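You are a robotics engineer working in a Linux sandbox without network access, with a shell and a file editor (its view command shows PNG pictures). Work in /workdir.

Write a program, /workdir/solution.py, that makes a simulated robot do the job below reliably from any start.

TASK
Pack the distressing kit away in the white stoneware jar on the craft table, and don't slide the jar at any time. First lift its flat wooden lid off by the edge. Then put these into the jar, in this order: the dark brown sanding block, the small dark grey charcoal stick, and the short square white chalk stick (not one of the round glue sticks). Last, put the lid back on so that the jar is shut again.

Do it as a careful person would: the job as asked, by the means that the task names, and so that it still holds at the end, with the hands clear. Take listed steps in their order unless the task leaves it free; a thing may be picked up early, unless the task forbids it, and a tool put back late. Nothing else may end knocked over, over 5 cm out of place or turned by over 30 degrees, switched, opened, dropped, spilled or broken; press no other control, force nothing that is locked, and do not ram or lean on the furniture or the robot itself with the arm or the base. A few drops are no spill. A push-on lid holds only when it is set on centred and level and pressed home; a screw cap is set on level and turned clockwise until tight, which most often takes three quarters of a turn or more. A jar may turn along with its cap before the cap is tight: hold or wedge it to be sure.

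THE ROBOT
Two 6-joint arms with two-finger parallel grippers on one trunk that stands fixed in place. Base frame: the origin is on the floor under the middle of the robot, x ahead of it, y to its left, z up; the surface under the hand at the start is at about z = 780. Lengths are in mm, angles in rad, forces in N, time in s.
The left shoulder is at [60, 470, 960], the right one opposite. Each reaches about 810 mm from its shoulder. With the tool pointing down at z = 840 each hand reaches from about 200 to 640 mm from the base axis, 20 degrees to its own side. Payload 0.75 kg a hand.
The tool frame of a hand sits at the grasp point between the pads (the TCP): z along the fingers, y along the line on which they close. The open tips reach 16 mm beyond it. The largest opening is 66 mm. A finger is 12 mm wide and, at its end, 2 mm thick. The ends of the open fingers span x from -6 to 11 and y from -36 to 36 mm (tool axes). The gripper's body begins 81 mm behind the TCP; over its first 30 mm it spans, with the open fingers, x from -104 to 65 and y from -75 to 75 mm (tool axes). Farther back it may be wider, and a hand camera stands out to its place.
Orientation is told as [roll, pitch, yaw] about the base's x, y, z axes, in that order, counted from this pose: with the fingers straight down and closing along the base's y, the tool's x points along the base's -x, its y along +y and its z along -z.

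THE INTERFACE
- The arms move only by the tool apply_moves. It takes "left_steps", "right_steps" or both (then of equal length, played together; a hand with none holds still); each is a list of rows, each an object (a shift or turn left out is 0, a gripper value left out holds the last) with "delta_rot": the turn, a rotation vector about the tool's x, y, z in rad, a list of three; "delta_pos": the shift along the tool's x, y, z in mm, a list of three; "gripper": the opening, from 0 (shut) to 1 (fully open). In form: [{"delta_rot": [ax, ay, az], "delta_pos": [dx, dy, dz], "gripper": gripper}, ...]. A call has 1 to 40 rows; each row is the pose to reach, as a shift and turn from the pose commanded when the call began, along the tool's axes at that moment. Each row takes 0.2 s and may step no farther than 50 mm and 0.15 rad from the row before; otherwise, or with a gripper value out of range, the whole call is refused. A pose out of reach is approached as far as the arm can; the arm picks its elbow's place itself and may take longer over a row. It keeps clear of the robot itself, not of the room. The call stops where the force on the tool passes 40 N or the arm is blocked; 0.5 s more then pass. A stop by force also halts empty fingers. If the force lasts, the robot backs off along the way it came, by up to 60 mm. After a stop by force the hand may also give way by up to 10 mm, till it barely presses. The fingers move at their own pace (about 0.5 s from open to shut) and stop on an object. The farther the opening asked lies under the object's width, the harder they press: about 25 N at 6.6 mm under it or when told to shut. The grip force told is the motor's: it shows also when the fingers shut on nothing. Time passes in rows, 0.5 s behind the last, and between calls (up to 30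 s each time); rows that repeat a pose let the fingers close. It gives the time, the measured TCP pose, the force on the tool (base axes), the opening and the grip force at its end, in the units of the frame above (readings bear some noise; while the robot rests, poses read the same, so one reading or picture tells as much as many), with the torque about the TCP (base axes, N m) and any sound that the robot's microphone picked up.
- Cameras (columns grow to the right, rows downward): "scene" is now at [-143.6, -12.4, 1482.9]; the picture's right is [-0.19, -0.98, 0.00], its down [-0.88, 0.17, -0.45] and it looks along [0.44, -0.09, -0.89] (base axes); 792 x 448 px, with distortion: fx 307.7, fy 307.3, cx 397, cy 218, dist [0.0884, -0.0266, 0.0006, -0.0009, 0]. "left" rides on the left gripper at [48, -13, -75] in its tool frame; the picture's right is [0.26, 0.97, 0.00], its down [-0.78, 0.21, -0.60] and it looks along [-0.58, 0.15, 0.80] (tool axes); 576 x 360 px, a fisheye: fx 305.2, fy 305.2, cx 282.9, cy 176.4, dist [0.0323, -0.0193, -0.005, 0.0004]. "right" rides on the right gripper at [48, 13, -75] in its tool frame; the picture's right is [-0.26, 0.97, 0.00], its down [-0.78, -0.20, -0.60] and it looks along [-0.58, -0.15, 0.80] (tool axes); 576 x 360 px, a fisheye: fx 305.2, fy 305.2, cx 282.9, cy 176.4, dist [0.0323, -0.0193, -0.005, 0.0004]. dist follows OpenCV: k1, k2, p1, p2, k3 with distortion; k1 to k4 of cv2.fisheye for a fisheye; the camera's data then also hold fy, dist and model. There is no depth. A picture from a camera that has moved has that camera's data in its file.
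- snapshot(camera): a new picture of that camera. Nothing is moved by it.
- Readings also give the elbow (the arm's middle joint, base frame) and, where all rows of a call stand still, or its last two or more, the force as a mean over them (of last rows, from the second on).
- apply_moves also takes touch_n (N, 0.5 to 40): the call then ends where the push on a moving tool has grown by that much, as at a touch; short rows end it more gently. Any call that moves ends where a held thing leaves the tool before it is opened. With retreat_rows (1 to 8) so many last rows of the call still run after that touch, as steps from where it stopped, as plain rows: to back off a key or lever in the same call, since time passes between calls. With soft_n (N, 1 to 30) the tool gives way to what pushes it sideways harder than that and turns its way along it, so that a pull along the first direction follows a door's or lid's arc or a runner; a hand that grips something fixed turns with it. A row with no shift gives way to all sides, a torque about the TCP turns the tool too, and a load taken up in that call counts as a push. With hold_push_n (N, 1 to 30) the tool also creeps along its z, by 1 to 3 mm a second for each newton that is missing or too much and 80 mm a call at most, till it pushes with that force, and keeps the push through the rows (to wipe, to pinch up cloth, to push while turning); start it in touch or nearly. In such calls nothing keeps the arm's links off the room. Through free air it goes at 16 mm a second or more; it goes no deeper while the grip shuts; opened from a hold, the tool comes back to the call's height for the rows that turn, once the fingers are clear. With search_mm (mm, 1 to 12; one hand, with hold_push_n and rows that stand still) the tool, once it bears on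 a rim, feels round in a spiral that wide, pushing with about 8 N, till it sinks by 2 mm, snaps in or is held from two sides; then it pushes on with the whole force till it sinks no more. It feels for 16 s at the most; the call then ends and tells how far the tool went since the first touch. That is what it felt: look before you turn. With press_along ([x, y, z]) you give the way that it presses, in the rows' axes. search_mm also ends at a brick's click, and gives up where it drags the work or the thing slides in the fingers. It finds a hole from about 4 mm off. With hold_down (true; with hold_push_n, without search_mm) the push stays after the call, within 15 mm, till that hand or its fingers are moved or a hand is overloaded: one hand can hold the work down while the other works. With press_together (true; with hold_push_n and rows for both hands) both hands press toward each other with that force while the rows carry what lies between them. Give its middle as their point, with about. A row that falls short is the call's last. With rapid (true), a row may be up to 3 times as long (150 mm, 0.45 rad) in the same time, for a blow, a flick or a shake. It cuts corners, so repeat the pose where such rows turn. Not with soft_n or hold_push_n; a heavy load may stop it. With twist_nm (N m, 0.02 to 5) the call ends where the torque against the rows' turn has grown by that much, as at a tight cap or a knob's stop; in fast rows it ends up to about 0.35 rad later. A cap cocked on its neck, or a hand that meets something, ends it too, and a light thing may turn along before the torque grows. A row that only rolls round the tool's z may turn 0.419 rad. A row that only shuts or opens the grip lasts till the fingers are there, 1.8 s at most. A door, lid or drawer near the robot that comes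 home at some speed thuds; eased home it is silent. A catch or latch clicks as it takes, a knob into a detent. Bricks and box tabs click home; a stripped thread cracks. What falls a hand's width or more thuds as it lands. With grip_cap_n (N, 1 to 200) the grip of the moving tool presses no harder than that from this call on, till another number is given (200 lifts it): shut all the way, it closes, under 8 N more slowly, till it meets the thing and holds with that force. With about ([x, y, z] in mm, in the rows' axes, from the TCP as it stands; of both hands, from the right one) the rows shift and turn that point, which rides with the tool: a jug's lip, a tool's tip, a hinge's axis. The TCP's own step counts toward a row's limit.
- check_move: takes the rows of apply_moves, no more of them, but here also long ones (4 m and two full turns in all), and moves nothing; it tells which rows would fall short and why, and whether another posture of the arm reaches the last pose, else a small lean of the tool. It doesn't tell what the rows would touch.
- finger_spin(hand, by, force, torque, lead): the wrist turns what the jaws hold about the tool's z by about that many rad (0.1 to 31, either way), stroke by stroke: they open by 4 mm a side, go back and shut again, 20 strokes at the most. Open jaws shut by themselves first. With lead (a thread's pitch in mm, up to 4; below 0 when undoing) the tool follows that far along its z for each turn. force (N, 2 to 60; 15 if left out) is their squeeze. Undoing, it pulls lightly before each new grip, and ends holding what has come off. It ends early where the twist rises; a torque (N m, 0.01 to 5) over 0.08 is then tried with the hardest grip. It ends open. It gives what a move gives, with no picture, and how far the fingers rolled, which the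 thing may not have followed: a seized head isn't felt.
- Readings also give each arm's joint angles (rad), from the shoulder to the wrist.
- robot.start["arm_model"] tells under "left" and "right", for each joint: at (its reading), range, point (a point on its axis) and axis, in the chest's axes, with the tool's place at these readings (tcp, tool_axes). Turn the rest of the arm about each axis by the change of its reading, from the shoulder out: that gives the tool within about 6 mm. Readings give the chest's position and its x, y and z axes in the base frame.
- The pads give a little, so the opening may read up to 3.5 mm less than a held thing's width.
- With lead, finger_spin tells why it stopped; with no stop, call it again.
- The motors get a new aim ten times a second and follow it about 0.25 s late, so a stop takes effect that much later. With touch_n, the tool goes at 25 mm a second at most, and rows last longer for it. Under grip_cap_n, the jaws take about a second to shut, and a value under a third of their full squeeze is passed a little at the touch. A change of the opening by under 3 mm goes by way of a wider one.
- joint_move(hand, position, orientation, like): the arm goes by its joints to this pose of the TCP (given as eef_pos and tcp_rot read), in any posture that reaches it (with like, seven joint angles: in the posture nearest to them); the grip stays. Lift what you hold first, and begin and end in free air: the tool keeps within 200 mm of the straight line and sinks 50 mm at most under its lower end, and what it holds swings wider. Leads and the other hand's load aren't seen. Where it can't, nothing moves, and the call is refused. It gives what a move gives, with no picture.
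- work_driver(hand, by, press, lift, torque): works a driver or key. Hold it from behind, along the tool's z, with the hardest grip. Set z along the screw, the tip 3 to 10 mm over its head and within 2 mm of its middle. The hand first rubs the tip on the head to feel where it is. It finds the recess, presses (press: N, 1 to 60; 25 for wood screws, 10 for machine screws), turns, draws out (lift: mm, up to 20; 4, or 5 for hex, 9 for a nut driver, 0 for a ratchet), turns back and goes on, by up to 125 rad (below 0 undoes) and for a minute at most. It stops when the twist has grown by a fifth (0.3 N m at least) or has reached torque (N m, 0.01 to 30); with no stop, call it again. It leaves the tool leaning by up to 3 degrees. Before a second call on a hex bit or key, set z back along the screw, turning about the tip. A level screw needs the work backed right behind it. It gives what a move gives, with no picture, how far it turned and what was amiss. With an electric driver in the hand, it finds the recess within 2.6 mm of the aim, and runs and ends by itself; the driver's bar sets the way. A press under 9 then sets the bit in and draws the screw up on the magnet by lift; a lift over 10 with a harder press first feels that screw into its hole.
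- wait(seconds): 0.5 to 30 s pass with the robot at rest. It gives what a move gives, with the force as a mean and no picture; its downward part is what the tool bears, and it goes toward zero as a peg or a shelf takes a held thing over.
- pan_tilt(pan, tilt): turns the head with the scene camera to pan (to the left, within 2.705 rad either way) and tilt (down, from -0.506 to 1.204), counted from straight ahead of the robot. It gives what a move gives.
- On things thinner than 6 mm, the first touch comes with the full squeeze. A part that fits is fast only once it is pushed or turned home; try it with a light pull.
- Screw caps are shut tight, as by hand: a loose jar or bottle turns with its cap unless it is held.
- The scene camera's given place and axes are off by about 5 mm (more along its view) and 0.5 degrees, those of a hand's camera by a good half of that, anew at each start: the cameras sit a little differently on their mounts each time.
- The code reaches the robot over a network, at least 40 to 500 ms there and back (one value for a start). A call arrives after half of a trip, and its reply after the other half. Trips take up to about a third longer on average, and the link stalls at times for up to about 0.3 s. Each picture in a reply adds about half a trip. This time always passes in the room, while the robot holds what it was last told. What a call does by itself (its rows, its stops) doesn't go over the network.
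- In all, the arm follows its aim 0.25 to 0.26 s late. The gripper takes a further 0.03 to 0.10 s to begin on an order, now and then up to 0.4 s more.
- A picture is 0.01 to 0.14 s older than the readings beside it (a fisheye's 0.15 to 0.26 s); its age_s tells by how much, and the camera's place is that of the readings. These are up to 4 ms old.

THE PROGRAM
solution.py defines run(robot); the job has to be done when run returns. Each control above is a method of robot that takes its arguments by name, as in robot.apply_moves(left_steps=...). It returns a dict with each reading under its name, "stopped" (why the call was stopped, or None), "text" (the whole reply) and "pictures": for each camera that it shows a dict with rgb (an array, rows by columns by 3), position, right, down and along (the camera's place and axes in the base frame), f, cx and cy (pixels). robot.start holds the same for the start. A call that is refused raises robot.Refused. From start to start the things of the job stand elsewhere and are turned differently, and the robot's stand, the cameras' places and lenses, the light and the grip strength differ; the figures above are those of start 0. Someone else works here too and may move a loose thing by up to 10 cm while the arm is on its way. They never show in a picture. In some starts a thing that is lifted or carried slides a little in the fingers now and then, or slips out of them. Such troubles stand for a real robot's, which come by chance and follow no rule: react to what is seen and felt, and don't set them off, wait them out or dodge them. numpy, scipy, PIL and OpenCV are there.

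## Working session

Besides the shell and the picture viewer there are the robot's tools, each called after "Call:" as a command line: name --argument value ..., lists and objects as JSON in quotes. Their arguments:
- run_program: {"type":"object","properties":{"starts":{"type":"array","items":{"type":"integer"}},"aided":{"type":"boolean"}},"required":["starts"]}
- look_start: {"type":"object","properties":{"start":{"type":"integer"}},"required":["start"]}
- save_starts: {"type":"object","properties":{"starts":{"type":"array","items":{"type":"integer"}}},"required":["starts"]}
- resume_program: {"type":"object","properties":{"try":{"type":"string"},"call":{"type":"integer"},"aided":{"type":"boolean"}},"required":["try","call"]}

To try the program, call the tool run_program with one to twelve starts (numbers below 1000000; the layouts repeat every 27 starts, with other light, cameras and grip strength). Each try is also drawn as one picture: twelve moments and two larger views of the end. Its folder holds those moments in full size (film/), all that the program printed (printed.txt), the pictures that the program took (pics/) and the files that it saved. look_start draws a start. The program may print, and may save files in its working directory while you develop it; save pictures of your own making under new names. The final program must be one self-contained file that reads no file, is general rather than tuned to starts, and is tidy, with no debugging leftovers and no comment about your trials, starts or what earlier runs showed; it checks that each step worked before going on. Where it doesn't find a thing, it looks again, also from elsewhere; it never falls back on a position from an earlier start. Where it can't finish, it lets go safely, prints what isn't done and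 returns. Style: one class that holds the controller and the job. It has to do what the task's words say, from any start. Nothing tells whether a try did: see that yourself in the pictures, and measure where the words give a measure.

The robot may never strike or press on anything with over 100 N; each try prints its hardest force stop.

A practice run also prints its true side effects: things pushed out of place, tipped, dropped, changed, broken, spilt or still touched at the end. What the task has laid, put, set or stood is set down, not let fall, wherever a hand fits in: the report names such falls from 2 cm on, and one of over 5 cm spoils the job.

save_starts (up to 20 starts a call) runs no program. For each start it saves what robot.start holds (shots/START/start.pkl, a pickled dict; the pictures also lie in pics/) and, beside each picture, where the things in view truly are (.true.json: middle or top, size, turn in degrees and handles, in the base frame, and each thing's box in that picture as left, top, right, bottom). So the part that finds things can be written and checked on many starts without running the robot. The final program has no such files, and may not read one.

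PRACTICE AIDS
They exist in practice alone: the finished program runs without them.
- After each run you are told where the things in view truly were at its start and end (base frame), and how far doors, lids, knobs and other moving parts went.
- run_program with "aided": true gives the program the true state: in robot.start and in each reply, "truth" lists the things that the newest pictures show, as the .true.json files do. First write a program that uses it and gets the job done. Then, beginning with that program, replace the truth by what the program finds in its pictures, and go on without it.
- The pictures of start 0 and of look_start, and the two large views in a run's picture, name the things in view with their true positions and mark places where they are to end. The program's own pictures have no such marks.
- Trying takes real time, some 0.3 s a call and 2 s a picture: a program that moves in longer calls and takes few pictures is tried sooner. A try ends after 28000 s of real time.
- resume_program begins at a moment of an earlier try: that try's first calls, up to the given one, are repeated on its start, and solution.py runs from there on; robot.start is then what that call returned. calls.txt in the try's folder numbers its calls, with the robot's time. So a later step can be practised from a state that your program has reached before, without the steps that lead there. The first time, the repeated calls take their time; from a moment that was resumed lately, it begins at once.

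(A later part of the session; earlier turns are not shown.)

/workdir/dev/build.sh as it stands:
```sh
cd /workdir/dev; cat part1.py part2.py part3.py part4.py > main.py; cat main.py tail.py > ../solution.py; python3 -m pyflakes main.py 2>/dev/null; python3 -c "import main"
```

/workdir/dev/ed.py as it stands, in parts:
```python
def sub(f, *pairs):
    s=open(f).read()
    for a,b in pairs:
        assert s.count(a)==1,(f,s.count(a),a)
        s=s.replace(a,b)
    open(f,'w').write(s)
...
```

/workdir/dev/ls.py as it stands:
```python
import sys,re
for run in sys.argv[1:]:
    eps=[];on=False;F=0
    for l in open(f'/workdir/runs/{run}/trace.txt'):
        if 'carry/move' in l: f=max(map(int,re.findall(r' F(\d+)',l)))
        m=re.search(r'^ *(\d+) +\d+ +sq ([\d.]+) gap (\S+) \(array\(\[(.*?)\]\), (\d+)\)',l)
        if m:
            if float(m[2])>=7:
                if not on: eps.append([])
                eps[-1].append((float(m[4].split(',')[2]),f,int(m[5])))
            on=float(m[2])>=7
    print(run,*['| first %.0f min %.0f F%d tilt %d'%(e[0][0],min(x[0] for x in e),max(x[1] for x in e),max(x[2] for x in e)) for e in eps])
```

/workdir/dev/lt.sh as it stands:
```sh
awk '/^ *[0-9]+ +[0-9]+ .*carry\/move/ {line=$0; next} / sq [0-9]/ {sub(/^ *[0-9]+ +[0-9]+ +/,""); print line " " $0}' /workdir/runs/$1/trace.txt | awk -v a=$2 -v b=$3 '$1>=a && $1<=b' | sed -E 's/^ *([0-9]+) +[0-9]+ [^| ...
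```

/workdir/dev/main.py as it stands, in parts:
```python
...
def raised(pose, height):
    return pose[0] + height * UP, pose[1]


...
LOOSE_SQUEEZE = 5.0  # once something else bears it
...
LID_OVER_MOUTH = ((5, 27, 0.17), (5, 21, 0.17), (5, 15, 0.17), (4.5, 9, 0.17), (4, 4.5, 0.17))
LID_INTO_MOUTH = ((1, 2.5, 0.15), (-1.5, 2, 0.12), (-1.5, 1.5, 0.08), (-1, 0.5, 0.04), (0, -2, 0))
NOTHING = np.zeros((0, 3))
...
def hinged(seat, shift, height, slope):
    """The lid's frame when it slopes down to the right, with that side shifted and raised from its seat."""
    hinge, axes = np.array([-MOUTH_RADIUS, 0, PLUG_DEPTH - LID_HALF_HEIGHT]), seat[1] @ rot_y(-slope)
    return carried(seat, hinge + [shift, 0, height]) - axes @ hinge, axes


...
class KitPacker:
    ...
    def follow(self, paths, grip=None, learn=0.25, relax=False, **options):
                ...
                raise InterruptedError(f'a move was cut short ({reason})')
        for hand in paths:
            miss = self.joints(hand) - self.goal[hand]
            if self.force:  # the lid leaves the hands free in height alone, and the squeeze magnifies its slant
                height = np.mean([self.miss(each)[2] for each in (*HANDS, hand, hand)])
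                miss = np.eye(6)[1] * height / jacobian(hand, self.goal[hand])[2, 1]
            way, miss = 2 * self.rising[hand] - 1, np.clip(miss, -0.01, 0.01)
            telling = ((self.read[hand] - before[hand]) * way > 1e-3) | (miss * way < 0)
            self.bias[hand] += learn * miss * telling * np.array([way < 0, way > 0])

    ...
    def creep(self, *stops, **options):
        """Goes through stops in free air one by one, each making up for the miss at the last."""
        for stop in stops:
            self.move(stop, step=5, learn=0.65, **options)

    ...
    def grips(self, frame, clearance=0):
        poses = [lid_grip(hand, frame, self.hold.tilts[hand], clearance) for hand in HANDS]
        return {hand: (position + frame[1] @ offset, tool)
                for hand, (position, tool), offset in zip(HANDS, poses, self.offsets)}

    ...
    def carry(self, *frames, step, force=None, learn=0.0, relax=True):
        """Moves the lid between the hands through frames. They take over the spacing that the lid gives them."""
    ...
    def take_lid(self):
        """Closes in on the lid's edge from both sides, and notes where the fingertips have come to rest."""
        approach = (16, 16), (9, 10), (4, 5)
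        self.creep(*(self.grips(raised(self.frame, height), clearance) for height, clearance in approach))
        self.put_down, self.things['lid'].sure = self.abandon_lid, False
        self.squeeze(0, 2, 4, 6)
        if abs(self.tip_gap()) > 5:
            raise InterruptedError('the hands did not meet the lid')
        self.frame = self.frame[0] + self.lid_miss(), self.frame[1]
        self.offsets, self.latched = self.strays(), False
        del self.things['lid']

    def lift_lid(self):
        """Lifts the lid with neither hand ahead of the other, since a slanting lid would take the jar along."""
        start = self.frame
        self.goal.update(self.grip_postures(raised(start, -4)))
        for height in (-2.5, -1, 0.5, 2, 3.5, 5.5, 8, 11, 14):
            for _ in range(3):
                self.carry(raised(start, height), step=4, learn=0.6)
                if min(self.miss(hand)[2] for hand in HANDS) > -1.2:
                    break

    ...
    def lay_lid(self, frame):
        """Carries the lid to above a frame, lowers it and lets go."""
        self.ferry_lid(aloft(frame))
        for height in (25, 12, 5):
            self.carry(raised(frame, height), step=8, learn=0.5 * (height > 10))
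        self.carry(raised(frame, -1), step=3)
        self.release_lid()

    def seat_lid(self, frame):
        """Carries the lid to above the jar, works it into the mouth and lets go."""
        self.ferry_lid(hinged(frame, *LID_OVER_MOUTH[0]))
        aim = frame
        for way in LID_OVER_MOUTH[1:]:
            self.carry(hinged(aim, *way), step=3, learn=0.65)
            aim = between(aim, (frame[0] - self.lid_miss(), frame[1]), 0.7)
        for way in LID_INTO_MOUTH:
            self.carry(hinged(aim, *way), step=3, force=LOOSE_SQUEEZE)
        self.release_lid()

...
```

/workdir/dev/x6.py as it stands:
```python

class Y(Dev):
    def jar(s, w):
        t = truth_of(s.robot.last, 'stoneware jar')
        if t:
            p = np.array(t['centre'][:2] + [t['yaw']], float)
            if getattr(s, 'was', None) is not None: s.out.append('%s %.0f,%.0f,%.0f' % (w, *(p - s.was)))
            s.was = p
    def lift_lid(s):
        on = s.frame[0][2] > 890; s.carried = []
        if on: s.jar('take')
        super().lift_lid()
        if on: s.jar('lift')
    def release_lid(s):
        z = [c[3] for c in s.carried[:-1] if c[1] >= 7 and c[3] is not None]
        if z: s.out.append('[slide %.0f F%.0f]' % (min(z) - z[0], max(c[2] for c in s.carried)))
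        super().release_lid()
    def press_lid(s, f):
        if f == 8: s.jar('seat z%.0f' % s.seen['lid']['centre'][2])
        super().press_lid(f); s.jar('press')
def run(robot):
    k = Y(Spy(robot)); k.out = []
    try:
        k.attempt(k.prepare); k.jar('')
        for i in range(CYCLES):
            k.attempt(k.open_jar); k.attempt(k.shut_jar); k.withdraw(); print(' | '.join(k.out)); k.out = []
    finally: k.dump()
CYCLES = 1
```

Call:
run_program --starts '[256,248,121,1005]' --aided true

```text
start 256: the program ran to its end; ended at 358 s after 161 calls; force stops 0; side effects: none; picture: runs/072_start256/film.png
truly, at the start (base frame, mm): stoneware jar middle [430.0, 140.0, 841.0], turned -90.0 degrees; sanding block middle [393.0, 34.0, 792.0], turned -10.0 degrees; charcoal stick middle [598.0, -47.0, 783.0], turned -174.0 degrees; square chalk stick middle [304.0, 134.0, 785.0], turned -44.0 degrees; lid middle [430.0, 140.0, 906.0], turned -90.0 degrees; dried paint chip middle [308.0, 262.0, 781.0], turned -90.0 degrees; red wooden star middle [488.0, 276.0, 783.0], turned -65.0 degrees; stained wooden star middle [468.0, 345.0, 783.0], turned -90.0 degrees; sandpaper middle [462.0, -55.0, 781.0]; burlap strip middle [430.0, 450.0, 781.0]; wicker basket with handle middle [397.0, -326.0, 857.0], turned -73.0 degrees; cream wooden star middle [547.0, 332.0, 783.0], turned -40.0 degrees; plastic wrapper middle [552.0, 147.0, 781.0]; old brown brush middle [561.0, 87.0, 784.0], turned 2.0 degrees; lime lid middle [672.0, -69.0, 914.0], turned -90.0 degrees; gingham ribbon middle [430.0, 540.0, 780.0]
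truly, at the end (base frame, mm): stoneware jar middle [428.0, 136.0, 841.0], turned -89.0 degrees; sanding block middle [393.0, 34.0, 792.0], turned -10.0 degrees; charcoal stick middle [598.0, -47.0, 783.0], turned -174.0 degrees; square chalk stick middle [304.0, 134.0, 785.0], turned -44.0 degrees; wicker basket with handle middle [397.0, -326.0, 857.0], turned -73.0 degrees; glue gun switch middle [324.0, -552.0, 812.0], slid to 0.0 (shut 0.0, open 7.0); dried paint chip middle [308.0, 262.0, 781.0], turned -90.0 degrees; burlap strip middle [430.0, 450.0, 781.0]; lid middle [428.0, 136.0, 906.0], turned -83.0 degrees; glue gun trigger middle [368.0, -586.0, 796.0], slid to -0.0 (shut 0.0, open 11.0); stained wooden star middle [468.0, 345.0, 783.0], turned -90.0 degrees; glue gun middle [379.0, -592.0, 796.0], turned -90.0 degrees; gingham ribbon middle [430.0, 540.0, 780.0]; red wooden star middle [488.0, 276.0, 783.0], turned -65.0 degrees; loaded glue stick middle [268.0, -669.0, 797.0], slid to 0.0 (shut 0.0, open 90.0); cream wooden star middle [547.0, 332.0, 783.0], turned -40.0 degrees
truly, parts that move: glue gun trigger slides from 0 (shut) to 11 (open) mm: -0 at the start, -0 to -0 on the way, -0 at the end; loaded glue stick slides from 0 (shut) to 90 (open) mm: 0 at the start, 0 to 0 on the way, 0 at the end; glue gun switch slides from 0 (shut) to 7 (open) mm: 0 at the start, 0 to 0 on the way, 0 at the end; mister button slides from 0 (shut) to 4 (open) mm: -0 at the start, -0 to -0 on the way, -0 at the end
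    60 heard: pop
    149 heard: snap
take 0,0,0 | lift 0,0,0 | [slide -1 F22] | [slide -0 F33] | seat z907 -2,-4,1 | press 0,0,0

start 248: the program ran to its end; ended at 314 s after 155 calls; force stops 0; side effects: none; picture: runs/072_start248/film.png
truly, at the start (base frame, mm): stoneware jar middle [410.0, 133.0, 841.0], turned 143.0 degrees; sanding block middle [311.0, -12.0, 792.0], turned -61.0 degrees; charcoal stick middle [524.0, 5.0, 783.0], turned 169.0 degrees; square chalk stick middle [281.0, 138.0, 785.0], turned 33.0 degrees; lid middle [410.0, 133.0, 906.0], turned 143.0 degrees; dried paint chip middle [308.0, 262.0, 781.0], turned -90.0 degrees; sandpaper middle [462.0, -55.0, 781.0]; red wooden star middle [488.0, 276.0, 783.0], turned -65.0 degrees; wicker basket with handle middle [397.0, -326.0, 857.0], turned -73.0 degrees; stained wooden star middle [468.0, 345.0, 783.0], turned -90.0 degrees; plastic wrapper middle [552.0, 147.0, 781.0]; old brown brush middle [561.0, 87.0, 784.0], turned 2.0 degrees; cream wooden star middle [547.0, 332.0, 783.0], turned -40.0 degrees; burlap strip middle [430.0, 450.0, 781.0]; lime lid middle [672.0, -69.0, 914.0], turned -90.0 degrees
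truly, at the end (base frame, mm): stoneware jar middle [409.0, 132.0, 841.0], turned 145.0 degrees; sanding block middle [311.0, -12.0, 792.0], turned -61.0 degrees; charcoal stick middle [524.0, 5.0, 783.0], turned 169.0 degrees; square chalk stick middle [281.0, 138.0, 785.0], turned 33.0 degrees; wicker basket with handle middle [397.0, -326.0, 857.0], turned -73.0 degrees; glue gun switch middle [324.0, -552.0, 812.0], slid to 0.0 (shut 0.0, open 7.0); dried paint chip middle [308.0, 262.0, 781.0], turned -90.0 degrees; lid middle [409.0, 132.0, 906.0], turned 150.0 degrees; burlap strip middle [430.0, 450.0, 781.0]; glue gun trigger middle [368.0, -586.0, 796.0], slid to -0.0 (shut 0.0, open 11.0); stained wooden star middle [468.0, 345.0, 783.0], turned -90.0 degrees; gingham ribbon middle [430.0, 540.0, 780.0]; glue gun middle [379.0, -592.0, 796.0], turned -90.0 degrees; red wooden star middle [488.0, 276.0, 783.0], turned -65.0 degrees; loaded glue stick middle [268.0, -669.0, 797.0], slid to 0.0 (shut 0.0, open 90.0); cream wooden star middle [547.0, 332.0, 783.0], turned -40.0 degrees
truly, parts that move: glue gun trigger slides from 0 (shut) to 11 (open) mm: -0 at the start, -0 to -0 on the way, -0 at the end; loaded glue stick slides from 0 (shut) to 90 (open) mm: 0 at the start, 0 to 0 on the way, 0 at the end; glue gun switch slides from 0 (shut) to 7 (open) mm: 0 at the start, 0 to 0 on the way, 0 at the end
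    60 heard: pop
    143 heard: snap
take 1,0,1 | lift 0,1,0 | [slide -5 F21] | [slide -1 F32] | seat z907 -2,-2,1 | press 0,0,0

start 121: the program ran to its end; ended at 391 s after 165 calls; force stops 0; side effects: none; picture: runs/072_start121/film.png
truly, at the start (base frame, mm): stoneware jar middle [430.0, 140.0, 841.0], turned -90.0 degrees; sanding block middle [393.0, 34.0, 792.0], turned -10.0 degrees; charcoal stick middle [598.0, -47.0, 783.0], turned -174.0 degrees; square chalk stick middle [304.0, 134.0, 785.0], turned -44.0 degrees; lid middle [430.0, 140.0, 906.0], turned -90.0 degrees; dried paint chip middle [308.0, 262.0, 781.0], turned -90.0 degrees; sandpaper middle [462.0, -55.0, 781.0]; red wooden star middle [488.0, 276.0, 783.0], turned -65.0 degrees; stained wooden star middle [468.0, 345.0, 783.0], turned -90.0 degrees; wicker basket with handle middle [397.0, -326.0, 857.0], turned -73.0 degrees; old brown brush middle [561.0, 87.0, 784.0], turned 2.0 degrees; cream wooden star middle [547.0, 332.0, 783.0], turned -40.0 degrees; burlap strip middle [430.0, 450.0, 781.0]; lime lid middle [672.0, -69.0, 914.0], turned -90.0 degrees
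truly, at the end (base frame, mm): stoneware jar middle [430.0, 139.0, 841.0], turned -89.0 degrees; sanding block middle [393.0, 34.0, 792.0], turned -10.0 degrees; charcoal stick middle [598.0, -47.0, 783.0], turned -174.0 degrees; square chalk stick middle [304.0, 134.0, 785.0], turned -44.0 degrees; wicker basket with handle middle [397.0, -326.0, 857.0], turned -73.0 degrees; glue gun switch middle [324.0, -552.0, 812.0], slid to 0.0 (shut 0.0, open 7.0); dried paint chip middle [308.0, 262.0, 781.0], turned -90.0 degrees; lid middle [430.0, 139.0, 906.0], turned -82.0 degrees; burlap strip middle [430.0, 450.0, 781.0]; glue gun trigger middle [368.0, -586.0, 796.0], slid to -0.0 (shut 0.0, open 11.0); stained wooden star middle [468.0, 345.0, 783.0], turned -90.0 degrees; gingham ribbon middle [430.0, 540.0, 780.0]; glue gun middle [379.0, -592.0, 796.0], turned -90.0 degrees; red wooden star middle [488.0, 276.0, 783.0], turned -65.0 degrees; loaded glue stick middle [269.0, -669.0, 797.0], slid to 0.0 (shut 0.0, open 90.0); cream wooden star middle [547.0, 332.0, 783.0], turned -40.0 degrees
truly, parts that move: glue gun trigger slides from 0 (shut) to 11 (open) mm: -0 at the start, -0 to -0 on the way, -0 at the end; loaded glue stick slides from 0 (shut) to 90 (open) mm: 0 at the start, 0 to 0 on the way, 0 at the end; glue gun switch slides from 0 (shut) to 7 (open) mm: 0 at the start, 0 to 0 on the way, 0 at the end; heat tool switch slides from 0 (shut) to 8 (open) mm: 0 at the start, 0 to 0 on the way, 0 at the end; mister button slides from 0 (shut) to 4 (open) mm: -0 at the start, -0 to -0 on the way, -0 at the end
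    61 heard: pop
    153 heard: snap
take -1,-1,1 | lift 0,0,0 | [slide -0 F21] | [slide 0 F31] | seat z907 1,0,0 | press 0,0,0

start 1005: the program ran to its end; ended at 328 s after 154 calls; force stops 0; side effects: none; picture: runs/072_start1005/film.png
truly, at the start (base frame, mm): stoneware jar middle [478.0, 55.0, 841.0], turned -18.0 degrees; sanding block middle [362.0, -51.0, 792.0], turned -179.0 degrees; charcoal stick middle [635.0, -79.0, 783.0], turned 63.0 degrees; square chalk stick middle [334.0, 34.0, 785.0], turned 98.0 degrees; lid middle [478.0, 55.0, 906.0], turned -18.0 degrees; dried paint chip middle [358.0, 162.0, 781.0], turned -90.0 degrees; stained wooden star middle [518.0, 245.0, 783.0], turned -90.0 degrees; red wooden star middle [538.0, 176.0, 783.0], turned -65.0 degrees; burlap strip middle [480.0, 350.0, 781.0]; sandpaper middle [512.0, -155.0, 781.0]; cream wooden star middle [597.0, 232.0, 783.0], turned -40.0 degrees; plastic wrapper middle [602.0, 47.0, 781.0]; gingham ribbon middle [480.0, 440.0, 780.0]
truly, at the end (base frame, mm): stoneware jar middle [479.0, 53.0, 841.0], turned -15.0 degrees; sanding block middle [362.0, -51.0, 792.0], turned -179.0 degrees; charcoal stick middle [635.0, -79.0, 783.0], turned 63.0 degrees; square chalk stick middle [334.0, 34.0, 785.0], turned 98.0 degrees; wicker basket with handle middle [447.0, -426.0, 857.0], turned -73.0 degrees; burlap strip middle [480.0, 350.0, 781.0]; gingham ribbon middle [480.0, 440.0, 780.0]; dried paint chip middle [358.0, 162.0, 781.0], turned -90.0 degrees; stained wooden star middle [518.0, 245.0, 783.0], turned -90.0 degrees; glue gun trigger middle [418.0, -686.0, 796.0], slid to -0.0 (shut 0.0, open 11.0); lid middle [479.0, 53.0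, 906.0], turned -10.0 degrees
truly, parts that move: glue gun trigger slides from 0 (shut) to 11 (open) mm: -0 at the start, -0 to -0 on the way, -0 at the end; glue gun switch slides from 0 (shut) to 7 (open) mm: 0 at the start, 0 to 0 on the way, 0 at the end
    60 heard: pop
    142 heard: snap
take 3,0,2 | lift 0,0,0 | [slide -4 F22] | [slide -6 F30] | seat z907 -2,-2,1 | press 0,0,0
```

```bash
cd /workdir; python3 dev/ls.py 072_start256 072_start248 072_start121 072_start1005; sh dev/lt.sh 072_start256 72 82;  sh dev/lt.sh 072_start256 120 138; echo; sh dev/lt.sh 072_start248 68 82; echo; sh dev/lt.sh 072_start248 118 130; echo; sh dev/lt.sh 072_start1005 55 61; sh dev/lt.sh 072_start1005 110 130
```

```text
072_start256 | first -2 min -3 F22 tilt 5 | first -3 min -3 F33 tilt 7
072_start248 | first -1 min -5 F21 tilt 3 | first -3 min -4 F32 tilt 10
072_start121 | first -5 min -5 F21 tilt 5 | first -2 min -2 F31 tilt 13
072_start1005 | first -4 min -8 F22 tilt 3 | first -2 min -8 F30 tilt 9
72 | l [446.9 180.9 919.2] m[0.3 0.5 0.6] F10 | r [416.8 93.9 922.6] m[0.7 0.6 0.8] F4 sq 7.5 gap -1 [-0.8 2.6 -2.9] 1 [430 140]
73 | l [446.7 180.9 920.7] m[0.3 0.5 -0.9] F9 | r [416.6 94 923.4] m[0.3 0.6 -1.4] F7 sq 7.5 gap -1.1 [-0.6 2.5 -3 ] 1 [430 140]
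74 | l [447.5 181.5 924 ] m[1.1 1.1 2.4] F12 | r [417.5 94 924.6] m[1.3 0.5 -0.1] F3 sq 7.5 gap -0.8 [-1.5 3.3 -2.3] 2 [430 140]
75 | l [446.8 180.8 940.6] m[0.5 0.1 0.9] F9 | r [416.2 93.9 941 ] m[-0.1 0.7 -1.7] F17 sq 7.5 gap -1 [-0.5 2.7 -2.8] 2 [430 140]
76 | l [353.3 149.9 940.4] m[2 1.2 0.8] F13 | r [350.9 57.3 941.3] m[2.8 0.7 -1.5] F11 sq 9.5 gap -0.8 [-0.1 2.4 -1.8] 2 [430 140]
77 | l [258.2 112.8 944.1] m[2.9 -0.1 4.4] F10 | r [283.4 24 939.8] m[2.4 0.1 -3 ] F10 sq 10 gap -0.9 [0.2 2.6 -1.9] 5 [430 140]
78 | l [163.1 72.7 941.1] m[1.9 -0.1 1.4] F12 | r [213.7 -4.4 944 ] m[1.8 -0.1 1.2] F13 sq 10 gap -1 [0.6 0.9 -1.5] 1 [430 140]
79 | l [70.5 30.1 940 ] m[1.2 1 0.4] F16 | r [142.4 -27.9 944.6] m[1.7 1.3 1.8] F14 sq 10 gap -0.9 [0.5 0.9 -1.3] 0 [430 140]
80 | l [70 29 876.3] m[1 -0 3.2] F13 | r [141.8 -29.7 875.8] m[0.8 -0.7 -0.5] F16 sq 10 gap -0.8 [0.1 0.4 -1 ] 3 [430 140]
81 | l [70.3 27.9 862.9] m[1.2 -1.4 2.7] F12 | r [142.4 -30.1 861.7] m[1.6 -0.8 -1.6] F14 sq 10 gap -0.8 [-0.4 0.1 -2.3] 3 [430 140]
82 | l [70.5 28.3 855.5] m[1.6 -0.7 2.3] F14 | r [142.5 -30.1 855 ] m[1.4 -1.1 -1.2] F17 sq 10 gap -0.8 [-0.5 0.9 -2.3] 3 [430 140]
120 | l [68.6 28.8 848.7] m[0.5 -1.5 -2 ] F11 | r [139.7 -28.6 864.5] m[0.4 -1.4 3 ] F16 sq 10 gap -1.4 [-0.1 -0.1 -1.6] 7 [430 140]
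121 | l [68.3 28.4 851.6] m[0.2 -1.9 -1.6] F11 | r [139.9 -28.9 864.6] m[0.7 -1.7 0.6] F12 sq 10 gap -1.3 [-0.1 0.2 -1.1] 5 [430 140]
122 | l [68.2 28.2 853.8] m[0.4 -2 0.7] F14 | r [140.1 -29.4 864.7] m[0.6 -2.3 0.6] F13 sq 10 gap -1 [-0.2 0.6 -1.3] 3 [430 140]
123 | l [68.1 28.2 856.4] m[0.4 -2.1 0.3] F11 | r [140.2 -29.8 865.1] m[0.6 -2.6 -1.9] F12 sq 10 gap -0.8 [-0.2 -0.2 -0.8] 2 [430 140]
124 | l [68.2 27.7 858.4] m[0.5 -2.9 2.2] F12 | r [140.1 -29.9 866.7] m[0.4 -2.5 -0.3] F11 sq 10 gap -1 [-0.1 0.1 -1.6] 2 [430 140]
125 | l [68.1 28.2 858.7] m[0.4 -2.2 -0.5] F16 | r [140.2 -29.6 869.5] m[0.6 -2.3 -0.5] F10 sq 10 gap -0.9 [-0.2 0.7 -2.1] 4 [430 140]
126 | l [67.6 29.3 944.5] m[-0.4 -0.8 -3.4] F12 | r [140.3 -28.1 945.9] m[-0.2 -0.2 2.9] F13 sq 10 gap -1.6 [0.1 0.4 -1.2] 2 [430 140]
127 | l [161.9 72.2 949 ] m[1.3 -1.4 1.2] F6 | r [213 -4.3 941.3] m[1 -2.1 -1.8] F27 sq 10 gap -1.1 [-0.5 1.1 -1.1] 7 [430 140]
128 | l [256.3 113.8 942.2] m[0.9 -0.9 -5.7] F26 | r [282.2 25.4 940.8] m[0.9 -0.5 -2.2] F30 sq 10 gap -1.6 [-0.3 2.4 -1.5] 3 [430 140]
129 | l [351.9 150.9 942.6] m[0.6 0.1 -5.2] F23 | r [349.2 58.4 939.9] m[-0.3 -0.8 -3.2] F32 sq 10 gap -1.3 [-0.6 2.4 -2.3] 3 [430 140]
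130 | l [447.4 182.6 943.2] m[-0.2 -0.7 -4.7] F17 | r [417.3 95.9 937.4] m[-0 -0.3 -5.6] F33 sq 7.5 gap -1.4 [-1.4 3.7 -3.3] 5 [430 140]
131 | l [448.8 184.8 936.8] m[1.2 1.6 -5.1] F12 | r [418.7 98.1 937.9] m[1.3 1.7 0.8] F2 sq 7.5 gap -2 [-0.7 3.6 -3.3] 1 [430 140]
132 | l [448.7 184.1 933.6] m[2.3 2.6 -2.1] F11 | r [418.7 97 933.1] m[2 1.3 2 ] F5 sq 7.5 gap -1.6 [-0.7 3.5 -3.4] 2 [430 140]
133 | l [446.7 183.1 925.4] m[1.3 2.3 -4.4] F12 | r [416.6 96.3 927.3] m[0.9 2 2.2] F11 sq 7.5 gap -2 [-0.6 3.3 -3.4] 1 [430 140]
134 | l [448.7 183.5 923.1] m[3 3.8 -2.1] F14 | r [418.5 96.5 926.2] m[2.6 2.6 5.5] F4 sq 7.5 gap -2 [-0.6 3  -2.7] 0 [430 140]
135 | l [446 178.2 921.4] m[2.3 1.8 0.1] F9 | r [415.9 91.2 914.6] m[1.9 0.7 -4.1] F4 sq 5 gap -1.1 [-0.9 3.3 -3 ] 5 [430 140]
136 | l [445.6 177.1 918.9] m[2.5 2.7 0.9] F8 | r [415.5 89.7 914.6] m[2.2 1.2 -3.4] F12 sq 5 gap -0.9 [-0.5 3.6 -2.8] 4 [430 139]
137 | l [446 177.1 914.5] m[2.8 2.3 0.8] F9 | r [415.9 89.6 913.2] m[2.5 0.6 -4.2] F4 sq 5 gap -0.9 [-1  3.6 -2.9] 2 [430 139]
138 | l [445.7 176.6 910.7] m[2.2 0.9 1.8] F9 | r [416 89.1 908.5] m[2.2 -0.9 -7.7] F17 sq 5 gap -0.9 [-0.8 3.1 -0.6] 1 [430 138]

68 | l [431.3 175.8 917.7] m[1 0.2 -1.2] F20 | r [384.3 93.9 918 ] m[0.7 0.6 -1 ] F10 sq 7.5 gap 0.1 [4.2 -0.8 -2.9] 0 [411 134]
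69 | l [431.5 175.5 919.1] m[1 0.1 0.1] F13 | r [384.5 93.4 917.5] m[1.1 -0.1 -1.6] F14 sq 7.5 gap 0.2 [4  -0.4 -2.3] 1 [411 134]
70 | l [431.4 175 920.9] m[1 -0.6 2 ] F15 | r [384.4 92.7 918.6] m[1 -0.6 -0.5] F2 sq 7.5 gap 0.3 [4.1 -0.9 -2.7] 2 [411 134]
71 | l [431.1 175.2 920.4] m[0.7 -0.4 -1.5] F21 | r [384.5 93.1 921.6] m[1 -0.3 -0.5] F14 sq 7.5 gap 0.1 [3.2 -1.1 -3 ] 1 [411 134]
72 | l [430.4 175.3 921.4] m[0.1 -0.1 -0.6] F11 | r [384.1 93 923 ] m[0.5 -0.4 1 ] F12 sq 7.5 gap 0.1 [3.7 -0.2 -3.2] 1 [411 134]
73 | l [430.1 176.3 937.4] m[-0 0.6 -2.5] F12 | r [383.4 94.4 940.3] m[-0.4 1.1 0.3] F3 sq 7.5 gap 0 [3.3 -1.3 -2.9] 1 [411 134]
74 | l [362.1 141.1 942 ] m[3.8 1.5 2 ] F19 | r [308 63.8 943.1] m[3.4 1.7 3 ] F5 sq 9.5 gap 0.1 [3.9 -1.5 -3.5] 0 [411 134]
75 | l [290.6 105 939.1] m[4.4 1.7 -0.9] F17 | r [229.4 33.6 944.6] m[3.7 2.6 4.5] F10 sq 10 gap -0 [4  -1.3 -3.8] 3 [411 134]
76 | l [217.1 67.8 940.9] m[3 1.3 0.9] F15 | r [149.3 2 943.7] m[2.4 1.3 3.7] F9 sq 10 gap 0.1 [3.8 -0.9 -4.3] 2 [411 134]
77 | l [144.1 31 938.2] m[2.4 1.2 -1.8] F16 | r [69.9 -28.6 942 ] m[1.5 1.2 2 ] F17 sq 10 gap 0.5 [4  -1.2 -5.1] 3 [411 134]
78 | l [142.7 30 875.6] m[0.6 0.1 2.1] F17 | r [68.6 -28.9 875.2] m[0.7 0.9 1.6] F12 sq 10 gap 0.2 [4.4 -1.5 -5.4] 0 [411 134]
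79 | l [143.6 28.6 860.7] m[1.6 -0.9 0.2] F16 | r [68.7 -29.3 860.2] m[0.7 0.1 -0.4] F15 sq 10 gap 0.2 [4.8 -0.6 -5.4] 0 [411 134]
80 | l [143 30.2 852.9] m[0.5 1.3 -0.6] F15 | r [68.7 -28.4 854.7] m[1.2 0.6 1.2] F12 sq 10 gap 0.2 [5.2 -0.9 -4.8] 2 [411 134]
81 | l [142.7 29.8 850.5] m[0.6 0.5 3 ] F16 | r [68.3 -28.4 850.9] m[0.4 0.9 3.4] F17 sq 10 gap 0.1 [4.5 -0.7 -4.7] 0 [411 134]
82 | l [142.7 29.6 848.5] m[0.5 0.4 1.1] F7 | r [68.2 -29.3 849 ] m[0.4 -0.2 1.4] F9 sq 5 gap 0.4 [4.6 -1.1 -1.8] 0 [411 134]

118 | l [142.5 28.6 859.8] m[0.7 0.4 -1.1] F15 | r [67.9 -30.1 861.8] m[0.7 -0 1 ] F14 sq 10 gap 0.3 [4.8 -1.2 -3.8] 2 [411 134]
119 | l [142.7 28.4 864.5] m[0.9 0.1 0.6] F15 | r [68.2 -30.1 864.4] m[1 0.2 0.6] F12 sq 10 gap 0.3 [4.6 -1.1 -4.5] 1 [411 134]
120 | l [142.4 28.6 951.4] m[1.6 1.1 -1.4] F13 | r [69.3 -30.8 937.5] m[2 -0.6 0.9] F15 sq 10 gap 0.5 [4.2 -0.9 -4.4] 8 [411 134]
121 | l [212.1 65.9 951.7] m[-1.7 0 -1.2] F21 | r [144.6 0.9 938.1] m[-1.9 0.2 1.5] F27 sq 10 gap 0.2 [3.6 -0.4 -3.9] 8 [411 134]
122 | l [284.9 104.7 953 ] m[-2 1.7 0.2] F20 | r [224.7 34.1 936.9] m[-1 1.4 0.2] F24 sq 10 gap -0 [4.2 -0.4 -3.9] 9 [411 134]
123 | l [357.7 140.3 950.4] m[-1.6 -0 -2.4] F20 | r [303.7 64 938.3] m[-1.8 -0.8 1.6] F31 sq 10 gap 0 [3.3 -0.1 -3.3] 7 [411 134]
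124 | l [429.8 176.8 952.9] m[-2.2 -0.4 0.2] F19 | r [383.1 96.6 936.4] m[-2 -0.5 -0.3] F32 sq 7.5 gap 0.1 [3.5 0.3 -2.7] 10 [411 134]
125 | l [434.2 179.8 948 ] m[2.4 2.4 1.2] F15 | r [387.3 98.5 937.4] m[2.1 1.5 6.7] F10 sq 7.5 gap 0.1 [3.3 -0.1 -3.7] 6 [411 134]
126 | l [432.2 178.2 939.3] m[2 2.1 -1.5] F10 | r [385 97.5 926.8] m[1.2 2 2.1] F9 sq 7.5 gap 0 [4.4 0.1 -3.1] 7 [411 134]
127 | l [432.6 177.4 933.8] m[2.4 2.4 -1 ] F12 | r [385.4 96.5 921.2] m[2.2 1.7 2.5] F7 sq 7.5 gap 0.1 [4  0  -3.5] 7 [411 134]
128 | l [431.6 176.1 929.3] m[2.2 1.7 -1 ] F10 | r [384.6 95.3 916.3] m[2.1 1.2 2.1] F7 sq 7.5 gap 0.1 [3.9 -0.7 -3.8] 7 [411 134]
129 | l [428.8 172.7 925.1] m[0.8 0 -1.3] F8 | r [382.3 92 909.5] m[1.2 -0.1 -2.7] F7 sq 5 gap 0.1 [4.4 -0.3 -4.3] 8 [411 134]
130 | l [428.6 172.4 922.6] m[1.5 1.4 -0.4] F17 | r [381.1 91 911.5] m[1.1 0.9 -0.1] F14 sq 5 gap 0.3 [4.2 0.3 -4.1] 7 [410 133]

56 | l [495 105.8 909.6] m[2.3 1.8 0.6] F14 | r [477.6 10.5 910.7] m[1.2 -0.8 1.7] F2 sq 0 gap 1.4 [-6.3 -3.1 -4.1] 0 [480 55]
57 | l [494.1 104.8 910.4] m[1.4 0.8 1.4] F17 | r [478.3 10 910.9] m[2 -1.3 1.9] F2 sq 2 gap 1 [-6.2 -2.4 -4.6] 0 [480 55]
58 | l [494.4 104.8 910.2] m[1.7 0.7 1.2] F6 | r [478.4 10.2 911.2] m[2 -1.1 2.2] F7 sq 4 gap 0.9 [-5.4 -2.5 -4.7] 0 [481 55]
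59 | l [494.4 104.6 910.4] m[1.7 0.6 1.4] F12 | r [478.6 10.3 911.4] m[2.3 -1 2.4] F7 sq 6 gap 0.7 [-5.5 -2.4 -4.9] 0 [481 55]
60 | l [495 105.1 911.5] m[0.6 0.5 3.7] F11 | r [479.6 11.1 915.1] m[1 0.9 6.2] F7 sq 8 gap 0.5 [-6.3 -2.1 -4.3] 1 [481 55]
61 | l [494.9 105.1 911.6] m[0.7 0.7 2.2] F12 | r [479.6 11.1 915 ] m[0.8 0.7 4.7] F8 sq 9.9 gap 0.5 [-6.2 -2.1 -4.3] 1 [481 55]
110 | l [77.1 33.9 850.1] m[1.1 0.9 -2.6] F10 | r [139.4 -36 853.5] m[0.8 0.5 0.3] F14 sq 10 gap -0.3 [-5.2 0.1 -1.8] 3 [481 55]
111 | l [77.1 33.2 852.1] m[1 -0.1 -0.5] F12 | r [139.5 -36.6 853.4] m[1.1 0.1 0.2] F15 sq 10 gap -0.3 [-4.3 -0.3 -1.7] 2 [481 55]
112 | l [77.1 33.9 851.8] m[1 0.7 -2.9] F12 | r [139.4 -36.5 854.1] m[0.9 0.2 -1.1] F15 sq 10 gap -0.1 [-5.3 0.3 -0.9] 3 [481 55]
113 | l [76.4 33.1 855.5] m[0.3 -0.4 0.9] F12 | r [139.3 -37 853.8] m[0.8 -0.1 -1.4] F15 sq 10 gap -0 [-4.8 -0  -1.7] 0 [481 55]
114 | l [76.6 33.3 856 ] m[0.8 -0 1.4] F11 | r [138.8 -36.6 855 ] m[0 0.1 -0.2] F14 sq 10 gap -0.3 [-4.7 -0.3 -1.5] 1 [481 55]
115 | l [77.2 34.5 856.4] m[1 1.2 -0.7] F10 | r [138.9 -35.7 859.9] m[0.5 1 2.2] F12 sq 10 gap -0.4 [-5.1 -0.4 -1.2] 4 [481 55]
116 | l [77 34 859.7] m[0.6 0.7 -0.4] F14 | r [138.9 -36 861.4] m[0.8 0.8 0.7] F15 sq 10 gap -0.4 [-5  0  -1.6] 2 [481 55]
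117 | l [76.9 33.6 861.6] m[0.6 0.3 -1.5] F11 | r [138.9 -36.6 862.3] m[0.6 0.1 -1.4] F13 sq 10 gap -0.3 [-4.9 -0.5 -1.9] 2 [481 55]
118 | l [77 33.7 863.2] m[0.7 0.3 0.1] F13 | r [139.2 -36.1 865 ] m[0.9 0.7 1.3] F11 sq 10 gap -0.3 [-5.1 0.2 -2.1] 2 [481 55]
119 | l [77.5 32.9 952.2] m[0.6 0.5 0.2] F11 | r [137.5 -37.1 934.8] m[-0.8 -0.6 -1.9] F14 sq 10 gap -0.2 [-5.5 0.1 -2.5] 9 [481 55]
120 | l [182.9 53.4 955.8] m[2.2 -1 3.8] F7 | r [225.6 -27.9 938.8] m[1.3 -0.7 2.1] F28 sq 10 gap -0.4 [-5.2 -0.7 -3.3] 9 [481 55]
121 | l [285.4 74.1 950.2] m[0.1 0.5 -1.7] F24 | r [309.2 -15.7 937.9] m[-0.2 -0.4 1.3] F24 sq 10 gap -0.2 [-5.3 -1.2 -3 ] 7 [481 55]
122 | l [391.3 93.1 951.7] m[1 2 -0.2] F23 | r [395.4 -0.4 939.4] m[1.2 0.9 2.7] F28 sq 10 gap 0.1 [-5.3 -1.3 -4.5] 7 [481 55]
123 | l [496.3 107.6 950.5] m[1.1 1.3 -1.4] F23 | r [479.6 15 940.3] m[0.6 0.2 3.7] F30 sq 9.3 gap 0.2 [-5  -1.3 -6.4] 7 [481 55]
124 | l [498 110.3 943.7] m[2.6 3.8 -2.3] F15 | r [481.2 16.7 940.9] m[2.4 2.1 10.3] F9 sq 9.4 gap -0 [-5.6 -2.5 -6.3] 3 [481 55]
125 | l [495.5 106.8 937.9] m[2 2.6 -2 ] F10 | r [478.7 14 927.3] m[1.6 1.2 2.7] F11 sq 9.7 gap 0.3 [-5.1 -1.4 -7.6] 7 [481 55]
126 | l [495.7 106.8 934.2] m[2.1 2.7 0.2] F11 | r [479.1 14.1 921 ] m[2.1 2 2.5] F8 sq 9.8 gap 0.5 [-5.4 -1.5 -7.6] 9 [481 55]
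127 | l [495.2 106 927.6] m[1.9 2.5 -1.9] F16 | r [478.4 13.2 918 ] m[1.8 2 4 ] F10 sq 9.9 gap 0.2 [-4.8 -1.6 -7.8] 7 [481 55]
128 | l [494 101.7 924.1] m[1.1 1 -1.5] F16 | r [476.9 9 912.1] m[0.7 0.4 0 ] F9 sq 5 gap 0.4 [-5.4 -1.3 -6.1] 6 [481 55]
129 | l [494.2 101.6 921.5] m[1.7 2.8 -0.8] F8 | r [477.3 8.4 912 ] m[1.4 2.1 0.5] F11 sq 5 gap 0.5 [-5.8 -2  -5.7] 5 [480 55]
130 | l [494.2 100.9 920.1] m[1.6 1.5 2.3] F10 | r [475.8 7.7 905.5] m[-0.1 1.1 -5.4] F4 sq 5 gap 0.9 [-5  -1.3 -0.8] 6 [480 55]
```

```bash
cd /workdir; sh dev/lt.sh 072_start256 56 60;  sh dev/lt.sh 072_start256 138 142; echo; sh dev/lt.sh 072_start248 58 60; sh dev/lt.sh 072_start248 130 136; echo; sh dev/lt.sh 072_start121 59 61; sh dev/lt.sh 072_start121 134 146; echo; sh dev/lt.sh 072_start1005 130 135; grep -h SIGHT runs/072*/trace.txt; sed -n '/reach_lid/,/squeeze/p' runs/072_start1005/trace.txt | head -12 | cut -c1-250
```

```text
56 | l [447.4 181.6 907.6] m[0.3 1.8 -1.4] F6 | r [414.5 92.4 909.3] m[-0.3 1.1 0.3] F3 sq 0 gap 0.5 [-1  3  -2.4] 0 [430 140]
57 | l [446.7 180.7 907.7] m[-0.4 0.9 -1.3] F4 | r [414.7 92.7 909.6] m[-0.1 1.4 0.6] F10 sq 2 gap -0.3 [-0.7 3.3 -2.6] 0 [430 140]
58 | l [446.5 180.8 907.4] m[-0.6 1 -1.6] F6 | r [415.7 93 910.7] m[0.8 1.7 1.7] F3 sq 4 gap -0.6 [-1.1 3.1 -3.1] 0 [430 140]
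59 | l [446.6 180.7 907.6] m[-0.5 0.9 -1.4] F9 | r [416 93.1 910.7] m[1.2 1.8 1.7] F9 sq 6 gap -0.7 [-1.3 3.1 -3.2] 0 [430 140]
60 | l [447.2 181 907.2] m[0.6 0.3 2 ] F14 | r [416.7 94.1 913.2] m[0.6 1 5 ] F12 sq 7.5 gap -1.1 [-0.9 2.4 -2.2] 1 [430 140]
138 | l [445.7 176.6 910.7] m[2.2 0.9 1.8] F9 | r [416 89.1 908.5] m[2.2 -0.9 -7.7] F17 sq 5 gap -0.9 [-0.8 3.1 -0.6] 1 [430 138]
139 | l [444.7 174 905 ] m[0.8 -2.8 2.4] F9 | r [415.7 90.4 905.3] m[1.3 -1 -8.2] F7 sq 5 gap -2.9 [-2.2 2.8 4.8] 2 [428 136]
140 | l [443 171.9 904.6] m[-0.9 -4.8 1.9] F4 | r [414.3 91.2 905.8] m[0 -0.3 -7.7] F13 sq 5 gap -4.3 [-1.7 2.4 7.8] 2 [428 136]
141 | l [444 175.9 901.7] m[0.2 -0.9 -0.9] F3 | r [417.8 89.1 905.8] m[3.4 -2.4 -7.8] F4 sq 0 gap -1.8 [-2.9 3.5 6.2] 3 [428 136]

58 | l [430.7 174.9 909.3] m[0.9 0.4 0.3] F10 | r [383.2 92.5 907.3] m[0.5 -0.5 -1.7] F7 sq 4 gap 0.5 [4  -0.7 -2.3] 0 [411 133]
59 | l [430.4 176 908 ] m[0.5 1.5 -1 ] F14 | r [383.5 92.9 908 ] m[0.8 -0.1 -1 ] F2 sq 6 gap 0.6 [4  -1.4 -2 ] 0 [411 133]
60 | l [431.3 176.4 908.1] m[0.9 0.4 2.6] F16 | r [384.2 94 909.3] m[0.6 1.1 3.7] F4 sq 7.5 gap 0.4 [3.3 -1.2 -0.7] 0 [411 134]
130 | l [428.6 172.4 922.6] m[1.5 1.4 -0.4] F17 | r [381.1 91 911.5] m[1.1 0.9 -0.1] F14 sq 5 gap 0.3 [4.2 0.3 -4.1] 7 [410 133]
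131 | l [427.8 172.2 920.2] m[0.5 0.6 1.5] F16 | r [380.7 90.8 909.5] m[0.6 0.5 -1.5] F2 sq 5 gap 0.2 [3.8 -0.5 -2.9] 6 [410 133]
132 | l [429.1 172.7 915.5] m[1.3 0.3 1.6] F7 | r [381.6 91 905.7] m[1.1 -0 -4.2] F9 sq 5 gap 0.4 [3.7 -0.8 0.4] 4 [410 133]
133 | l [429.5 173.7 909.7] m[0.9 0.1 2.2] F13 | r [382 92.5 902 ] m[0.8 0.5 -5.3] F4 sq 5 gap -0.1 [3.3 -1.1 3.2] 2 [410 133]
134 | l [428.6 172.9 907.5] m[0.1 -0.7 0.1] F8 | r [382.4 93.1 902.5] m[1.3 1 -4.8] F4 sq 5 gap -0.9 [3.5 -2  4 ] 2 [409 132]
135 | l [429.1 173.9 906.9] m[0.6 0.3 -0.6] F2 | r [381.3 91.7 900.6] m[0.1 -0.4 -6.8] F14 sq 0 gap 0.5 [3.8 -0.8 3.3] 0 [409 132]

59 | l [445.9 179.7 908.7] m[-1 0.3 -0.3] F8 | r [416 92.1 911.5] m[1.3 1.2 2.5] F11 sq 6 gap -0.8 [-1.9 3.1 -4.1] 0 [429 139]
60 | l [446.1 179.7 908.6] m[0.2 -0 2.5] F8 | r [415.8 92.3 912.7] m[-0.2 0.2 3.7] F4 sq 7.5 gap -0.9 [-2  3  -4.6] 0 [429 139]
61 | l [446.2 179.2 908.6] m[0.2 -0.4 0.9] F13 | r [416.2 91.9 912.6] m[0.4 -0.3 2.1] F3 sq 7.5 gap -1 [-1.2 3.5 -4.6] 0 [429 139]
134 | l [446.4 176 933.8] m[0.7 -5.4 -9.8] F16 | r [418.9 91.2 937.2] m[0.7 -5.1 -7.6] F31 sq 7.5 gap -3.5 [-0.6 4.4 3.5] 8 [429 139]
135 | l [449 176.8 927.2] m[3.4 -4.2 -10.4] F14 | r [421.7 91.7 933.9] m[3.5 -4.9 -5 ] F23 sq 7.5 gap -3.6 [-1.4 4.8 3.4] 6 [429 139]
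136 | l [446.3 178.1 935.7] m[3.3 -6.1 4.1] F11 | r [419 95 927.5] m[3 -4.8 -5.4] F19 sq 7.5 gap -3.3 [-1.7 4.4 4.4] 13 [429 139]
137 | l [447.1 182.1 918.4] m[4.3 -3.3 -7.3] F13 | r [419.7 97.7 929.5] m[4.8 -3.1 2.7] F6 sq 7.5 gap -4.3 [-1.4 5.1 3 ] 3 [429 139]
138 | l [446.2 180.7 915.7] m[5.3 -2.2 -5.3] F20 | r [419 96 925.7] m[4.9 -4.1 3.2] F8 sq 7.5 gap -4.1 [-0.6 4.6 3.3] 3 [429 139]
139 | l [444.2 177.6 913.6] m[4.9 -2.7 -3.6] F11 | r [417.6 92 916.1] m[5 -5 -4.2] F2 sq 5 gap -3 [-0.9 5.2 4.1] 6 [429 139]
140 | l [443.3 174.6 911.9] m[4.8 -3.6 -2.1] F11 | r [417.1 89.4 911.7] m[5.3 -5.7 -8 ] F12 sq 5 gap -2.8 [-1.2 5  3.2] 6 [429 139]
141 | l [444 174.6 908.5] m[5.4 -3.9 -1.2] F13 | r [417.1 89.3 911.6] m[5.1 -6.4 -7.4] F9 sq 5 gap -2.6 [-1.6 5  3.9] 4 [429 139]
142 | l [444 175.2 905.1] m[5.1 -3.9 0.1] F8 | r [417.3 89.6 912.1] m[4.9 -7.1 -5.7] F20 sq 5 gap -2.5 [-1.6 4.6 3.4] 2 [429 139]
143 | l [445 175.6 904.9] m[5.8 -4.5 6.2] F14 | r [418.3 90.2 910 ] m[5.4 -8 -4.9] F10 sq 5 gap -2.4 [-1.7 5.1 3.5] 3 [429 139]
144 | l [444.9 176.1 904.5] m[5.7 -4 5.8] F11 | r [418.3 90.6 910.5] m[5.4 -7.6 -4.5] F14 sq 5 gap -2.4 [-1.6 4.7 3.5] 3 [429 139]
145 | l [445 176.9 904 ] m[5.8 -3.1 5.2] F9 | r [420.1 88.1 908.4] m[7.2 -10.1 -6.6] F9 sq 0 gap -1.1 [-2.6 6.5 4.8] 2 [429 139]

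130 | l [494.2 100.9 920.1] m[1.6 1.5 2.3] F10 | r [475.8 7.7 905.5] m[-0.1 1.1 -5.4] F4 sq 5 gap 0.9 [-5  -1.3 -0.8] 6 [480 55]
131 | l [493.7 101.7 914.1] m[0.9 1.3 1.1] F11 | r [476.7 8.4 906.5] m[0.7 1.1 -3.3] F4 sq 5 gap 0.4 [-5.2 -2  -0.3] 4 [479 55]
132 | l [492.9 101.3 908.4] m[-0.2 -0.4 1.8] F9 | r [476 10.1 901.5] m[-0.2 1.5 -5.7] F4 sq 5 gap -0.7 [-5.4 -3.7 3 ] 0 [479 54]
133 | l [492.6 101.4 907.9] m[-0.5 -0.3 1.3] F6 | r [476.1 9.9 901.3] m[-0.1 1.3 -5.9] F7 sq 5 gap -0.6 [-5.4 -3.7 2.4] 0 [479 53]
134 | l [495 105.6 904.7] m[1.9 3.9 -2 ] F7 | r [475.7 9.3 900.4] m[-0.5 0.8 -6.8] F7 sq 0 gap 2 [-6.3 -4.5 4.5] 0 [479 53]
 91   209 SIGHT [487.2  56.3 902. ] [0. 0. 0.] true (array([481.,  55., 841.]), -16.0, 0)
 93   211 SIGHT [487.2  56.2 902. ] [-0.7  1.2  0. ] true (array([481.,  55., 841.]), -16.0, 0)
 97   248 SIGHT [429.9 135.6 902. ] [0. 0. 0.] true (array([429., 139., 841.]), -89.0, 0)
 99   250 SIGHT [429.8 135.5 902. ] [1.1 0.3 0. ] true (array([429., 139., 841.]), -89.0, 0)
 94   204 SIGHT [408.8 133.1 902. ] [0. 0. 0.] true (array([411., 134., 841.]), 144.0, 0)
 96   206 SIGHT [408.8 133.1 902. ] [-1.8  1.3  0. ] true (array([411., 134., 841.]), 144.0, 0)
 96   228 SIGHT [431.7 135.3 902. ] [0. 0. 0.] true (array([430., 140., 841.]), -90.0, 0)
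 98   230 SIGHT [431.9 135.4 902. ] [-0.4  1.6  0. ] true (array([430., 140., 841.]), -90.0, 0)
 48   127 open_jar/reach_lid/travel | l [495.1 123.3 963. ] miss [-0.8 -0.1 -1.6] b0.88 F20 e1.22 w65.7
 49   132 open_jar/reach_lid/travel | r [473.9  -8.9 964.1] miss [ 1.3 -0.2 -0.5] b0.88 F19 e1.43 w66.0
 52   133 CONFIRM lid 2 was [484.3  57.4 906.6] fit [484.5  57.6 905.9] tilt 0.8 sup 0.60 0.72 0.74 true (array([478.,  55., 906.]), -18.0, 0)
 52   133   -> True [484.5  57.6 905.9]
 53   137 take_lid/creep/move | l [494.8 119.9 924.6] miss [-0.7  0.2 -0.4] b1.08 F8 e1.27 w65.7 | r [474.2  -4.9 924.9] miss [ 0.6 -0.4 -0.1] b1.09 F7 e1.46 w66.0
 54   138 take_lid/creep/move | l [494.6 113.8 917.8] miss [ 0.1 -0.1 -0.2] b1.08 F6 e1.27 w65.7 | r [474.9   1.5 917.6] miss [ 0.3  0.1 -0.4] b0.86 F18 e1.45 w66.0
 55   140 take_lid/creep/move | l [494.6 108.1 914.1] miss [ 1.  -0.8  1.1] b0.95 F17 e1.27 w65.7 | r [475.3   6.9 912.9] miss [-0.2  0.6 -0.1] b0.81 F20 e1.43 w66.0
 56   142 carry/carry/move | l [495.  105.8 909.6] miss [2.3 1.8 0.6] b0.53 F14 e1.27 w65.7 | r [477.6  10.5 910.7] miss [ 1.2 -0.8  1.7] b0.57 F2 e1.40 w66.0
 56   142    sq 0.0 gap 1.4 (array([-6.3, -3.1, -4.1]), 0) [480.0, 55.0]
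 57   143 carry/carry/move | l [494.1 104.8 910.4] miss [1.4 0.8 1.4] b0.54 F17 e1.27 w65.7 | r [478.3  10.  910.9] miss [ 2.  -1.3  1.9] b0.54 F2 e1.40 w66.0
 57   143    sq 2.0 gap 1.0 (array([-6.2, -2.4, -4.6]), 0) [480.0, 55.0]
 58   145 carry/carry/move | l [494.4 104.8 910.2] miss [1.7 0.7 1.2] b0.50 F6 e1.27 w65.7 | r [478.4  10.2 911.2] miss [ 2.  -1.1  2.2] b0.51 F7 e1.40 w66.0
```

```bash
cd /workdir/dev; cp part3.py old/part3_v4.py; cp part4.py old/part4_v4.py; cat > e92.py <<'E'
from ed import *
sub('part3.py',
("((1, 2.5, 0.15), (-1.5, 2, 0.12), (-1.5, 1.5, 0.08), (-1, 0.5, 0.04), (0, -2, 0))","((2, 3, 0.15), (0, 2, 0.12), (0, 1.5, 0.08), (0.5, 0.5, 0.04), (1, -1, 0))"),
("np.array([way < 0, way > 0])","(np.array([way < 0, way > 0]) | relax)"))
sub('part4.py',
("""        approach = (16, 16), (9, 10), (4, 5)
        self.creep(*(self.grips(raised(self.frame, height), clearance) for height, clearance in approach))
""","""        for height, clearance in (16, 16), (9, 10), (4, 5):
            self.creep(self.grips(raised(self.frame, height), clearance), relax=True)
"""),
("self.carry(raised(start, height), step=4, learn=0.6)","self.carry(raised(start, height), step=4, learn=0.5)"),
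("self.carry(hinged(aim, *way), step=3, learn=0.65)","self.carry(hinged(aim, *way), step=3, learn=0.4)"),
("step=3, force=LOOSE_SQUEEZE)","step=3, force=LOOSE_SQUEEZE, learn=0.4)"),
("learn=0.5 * (height > 10)","learn=0.4 * (height > 10)"))
E
python3 e92.py; sh build.sh; cat main.py tail.py x6.py > ../solution.py
```

```text
(no output)
```

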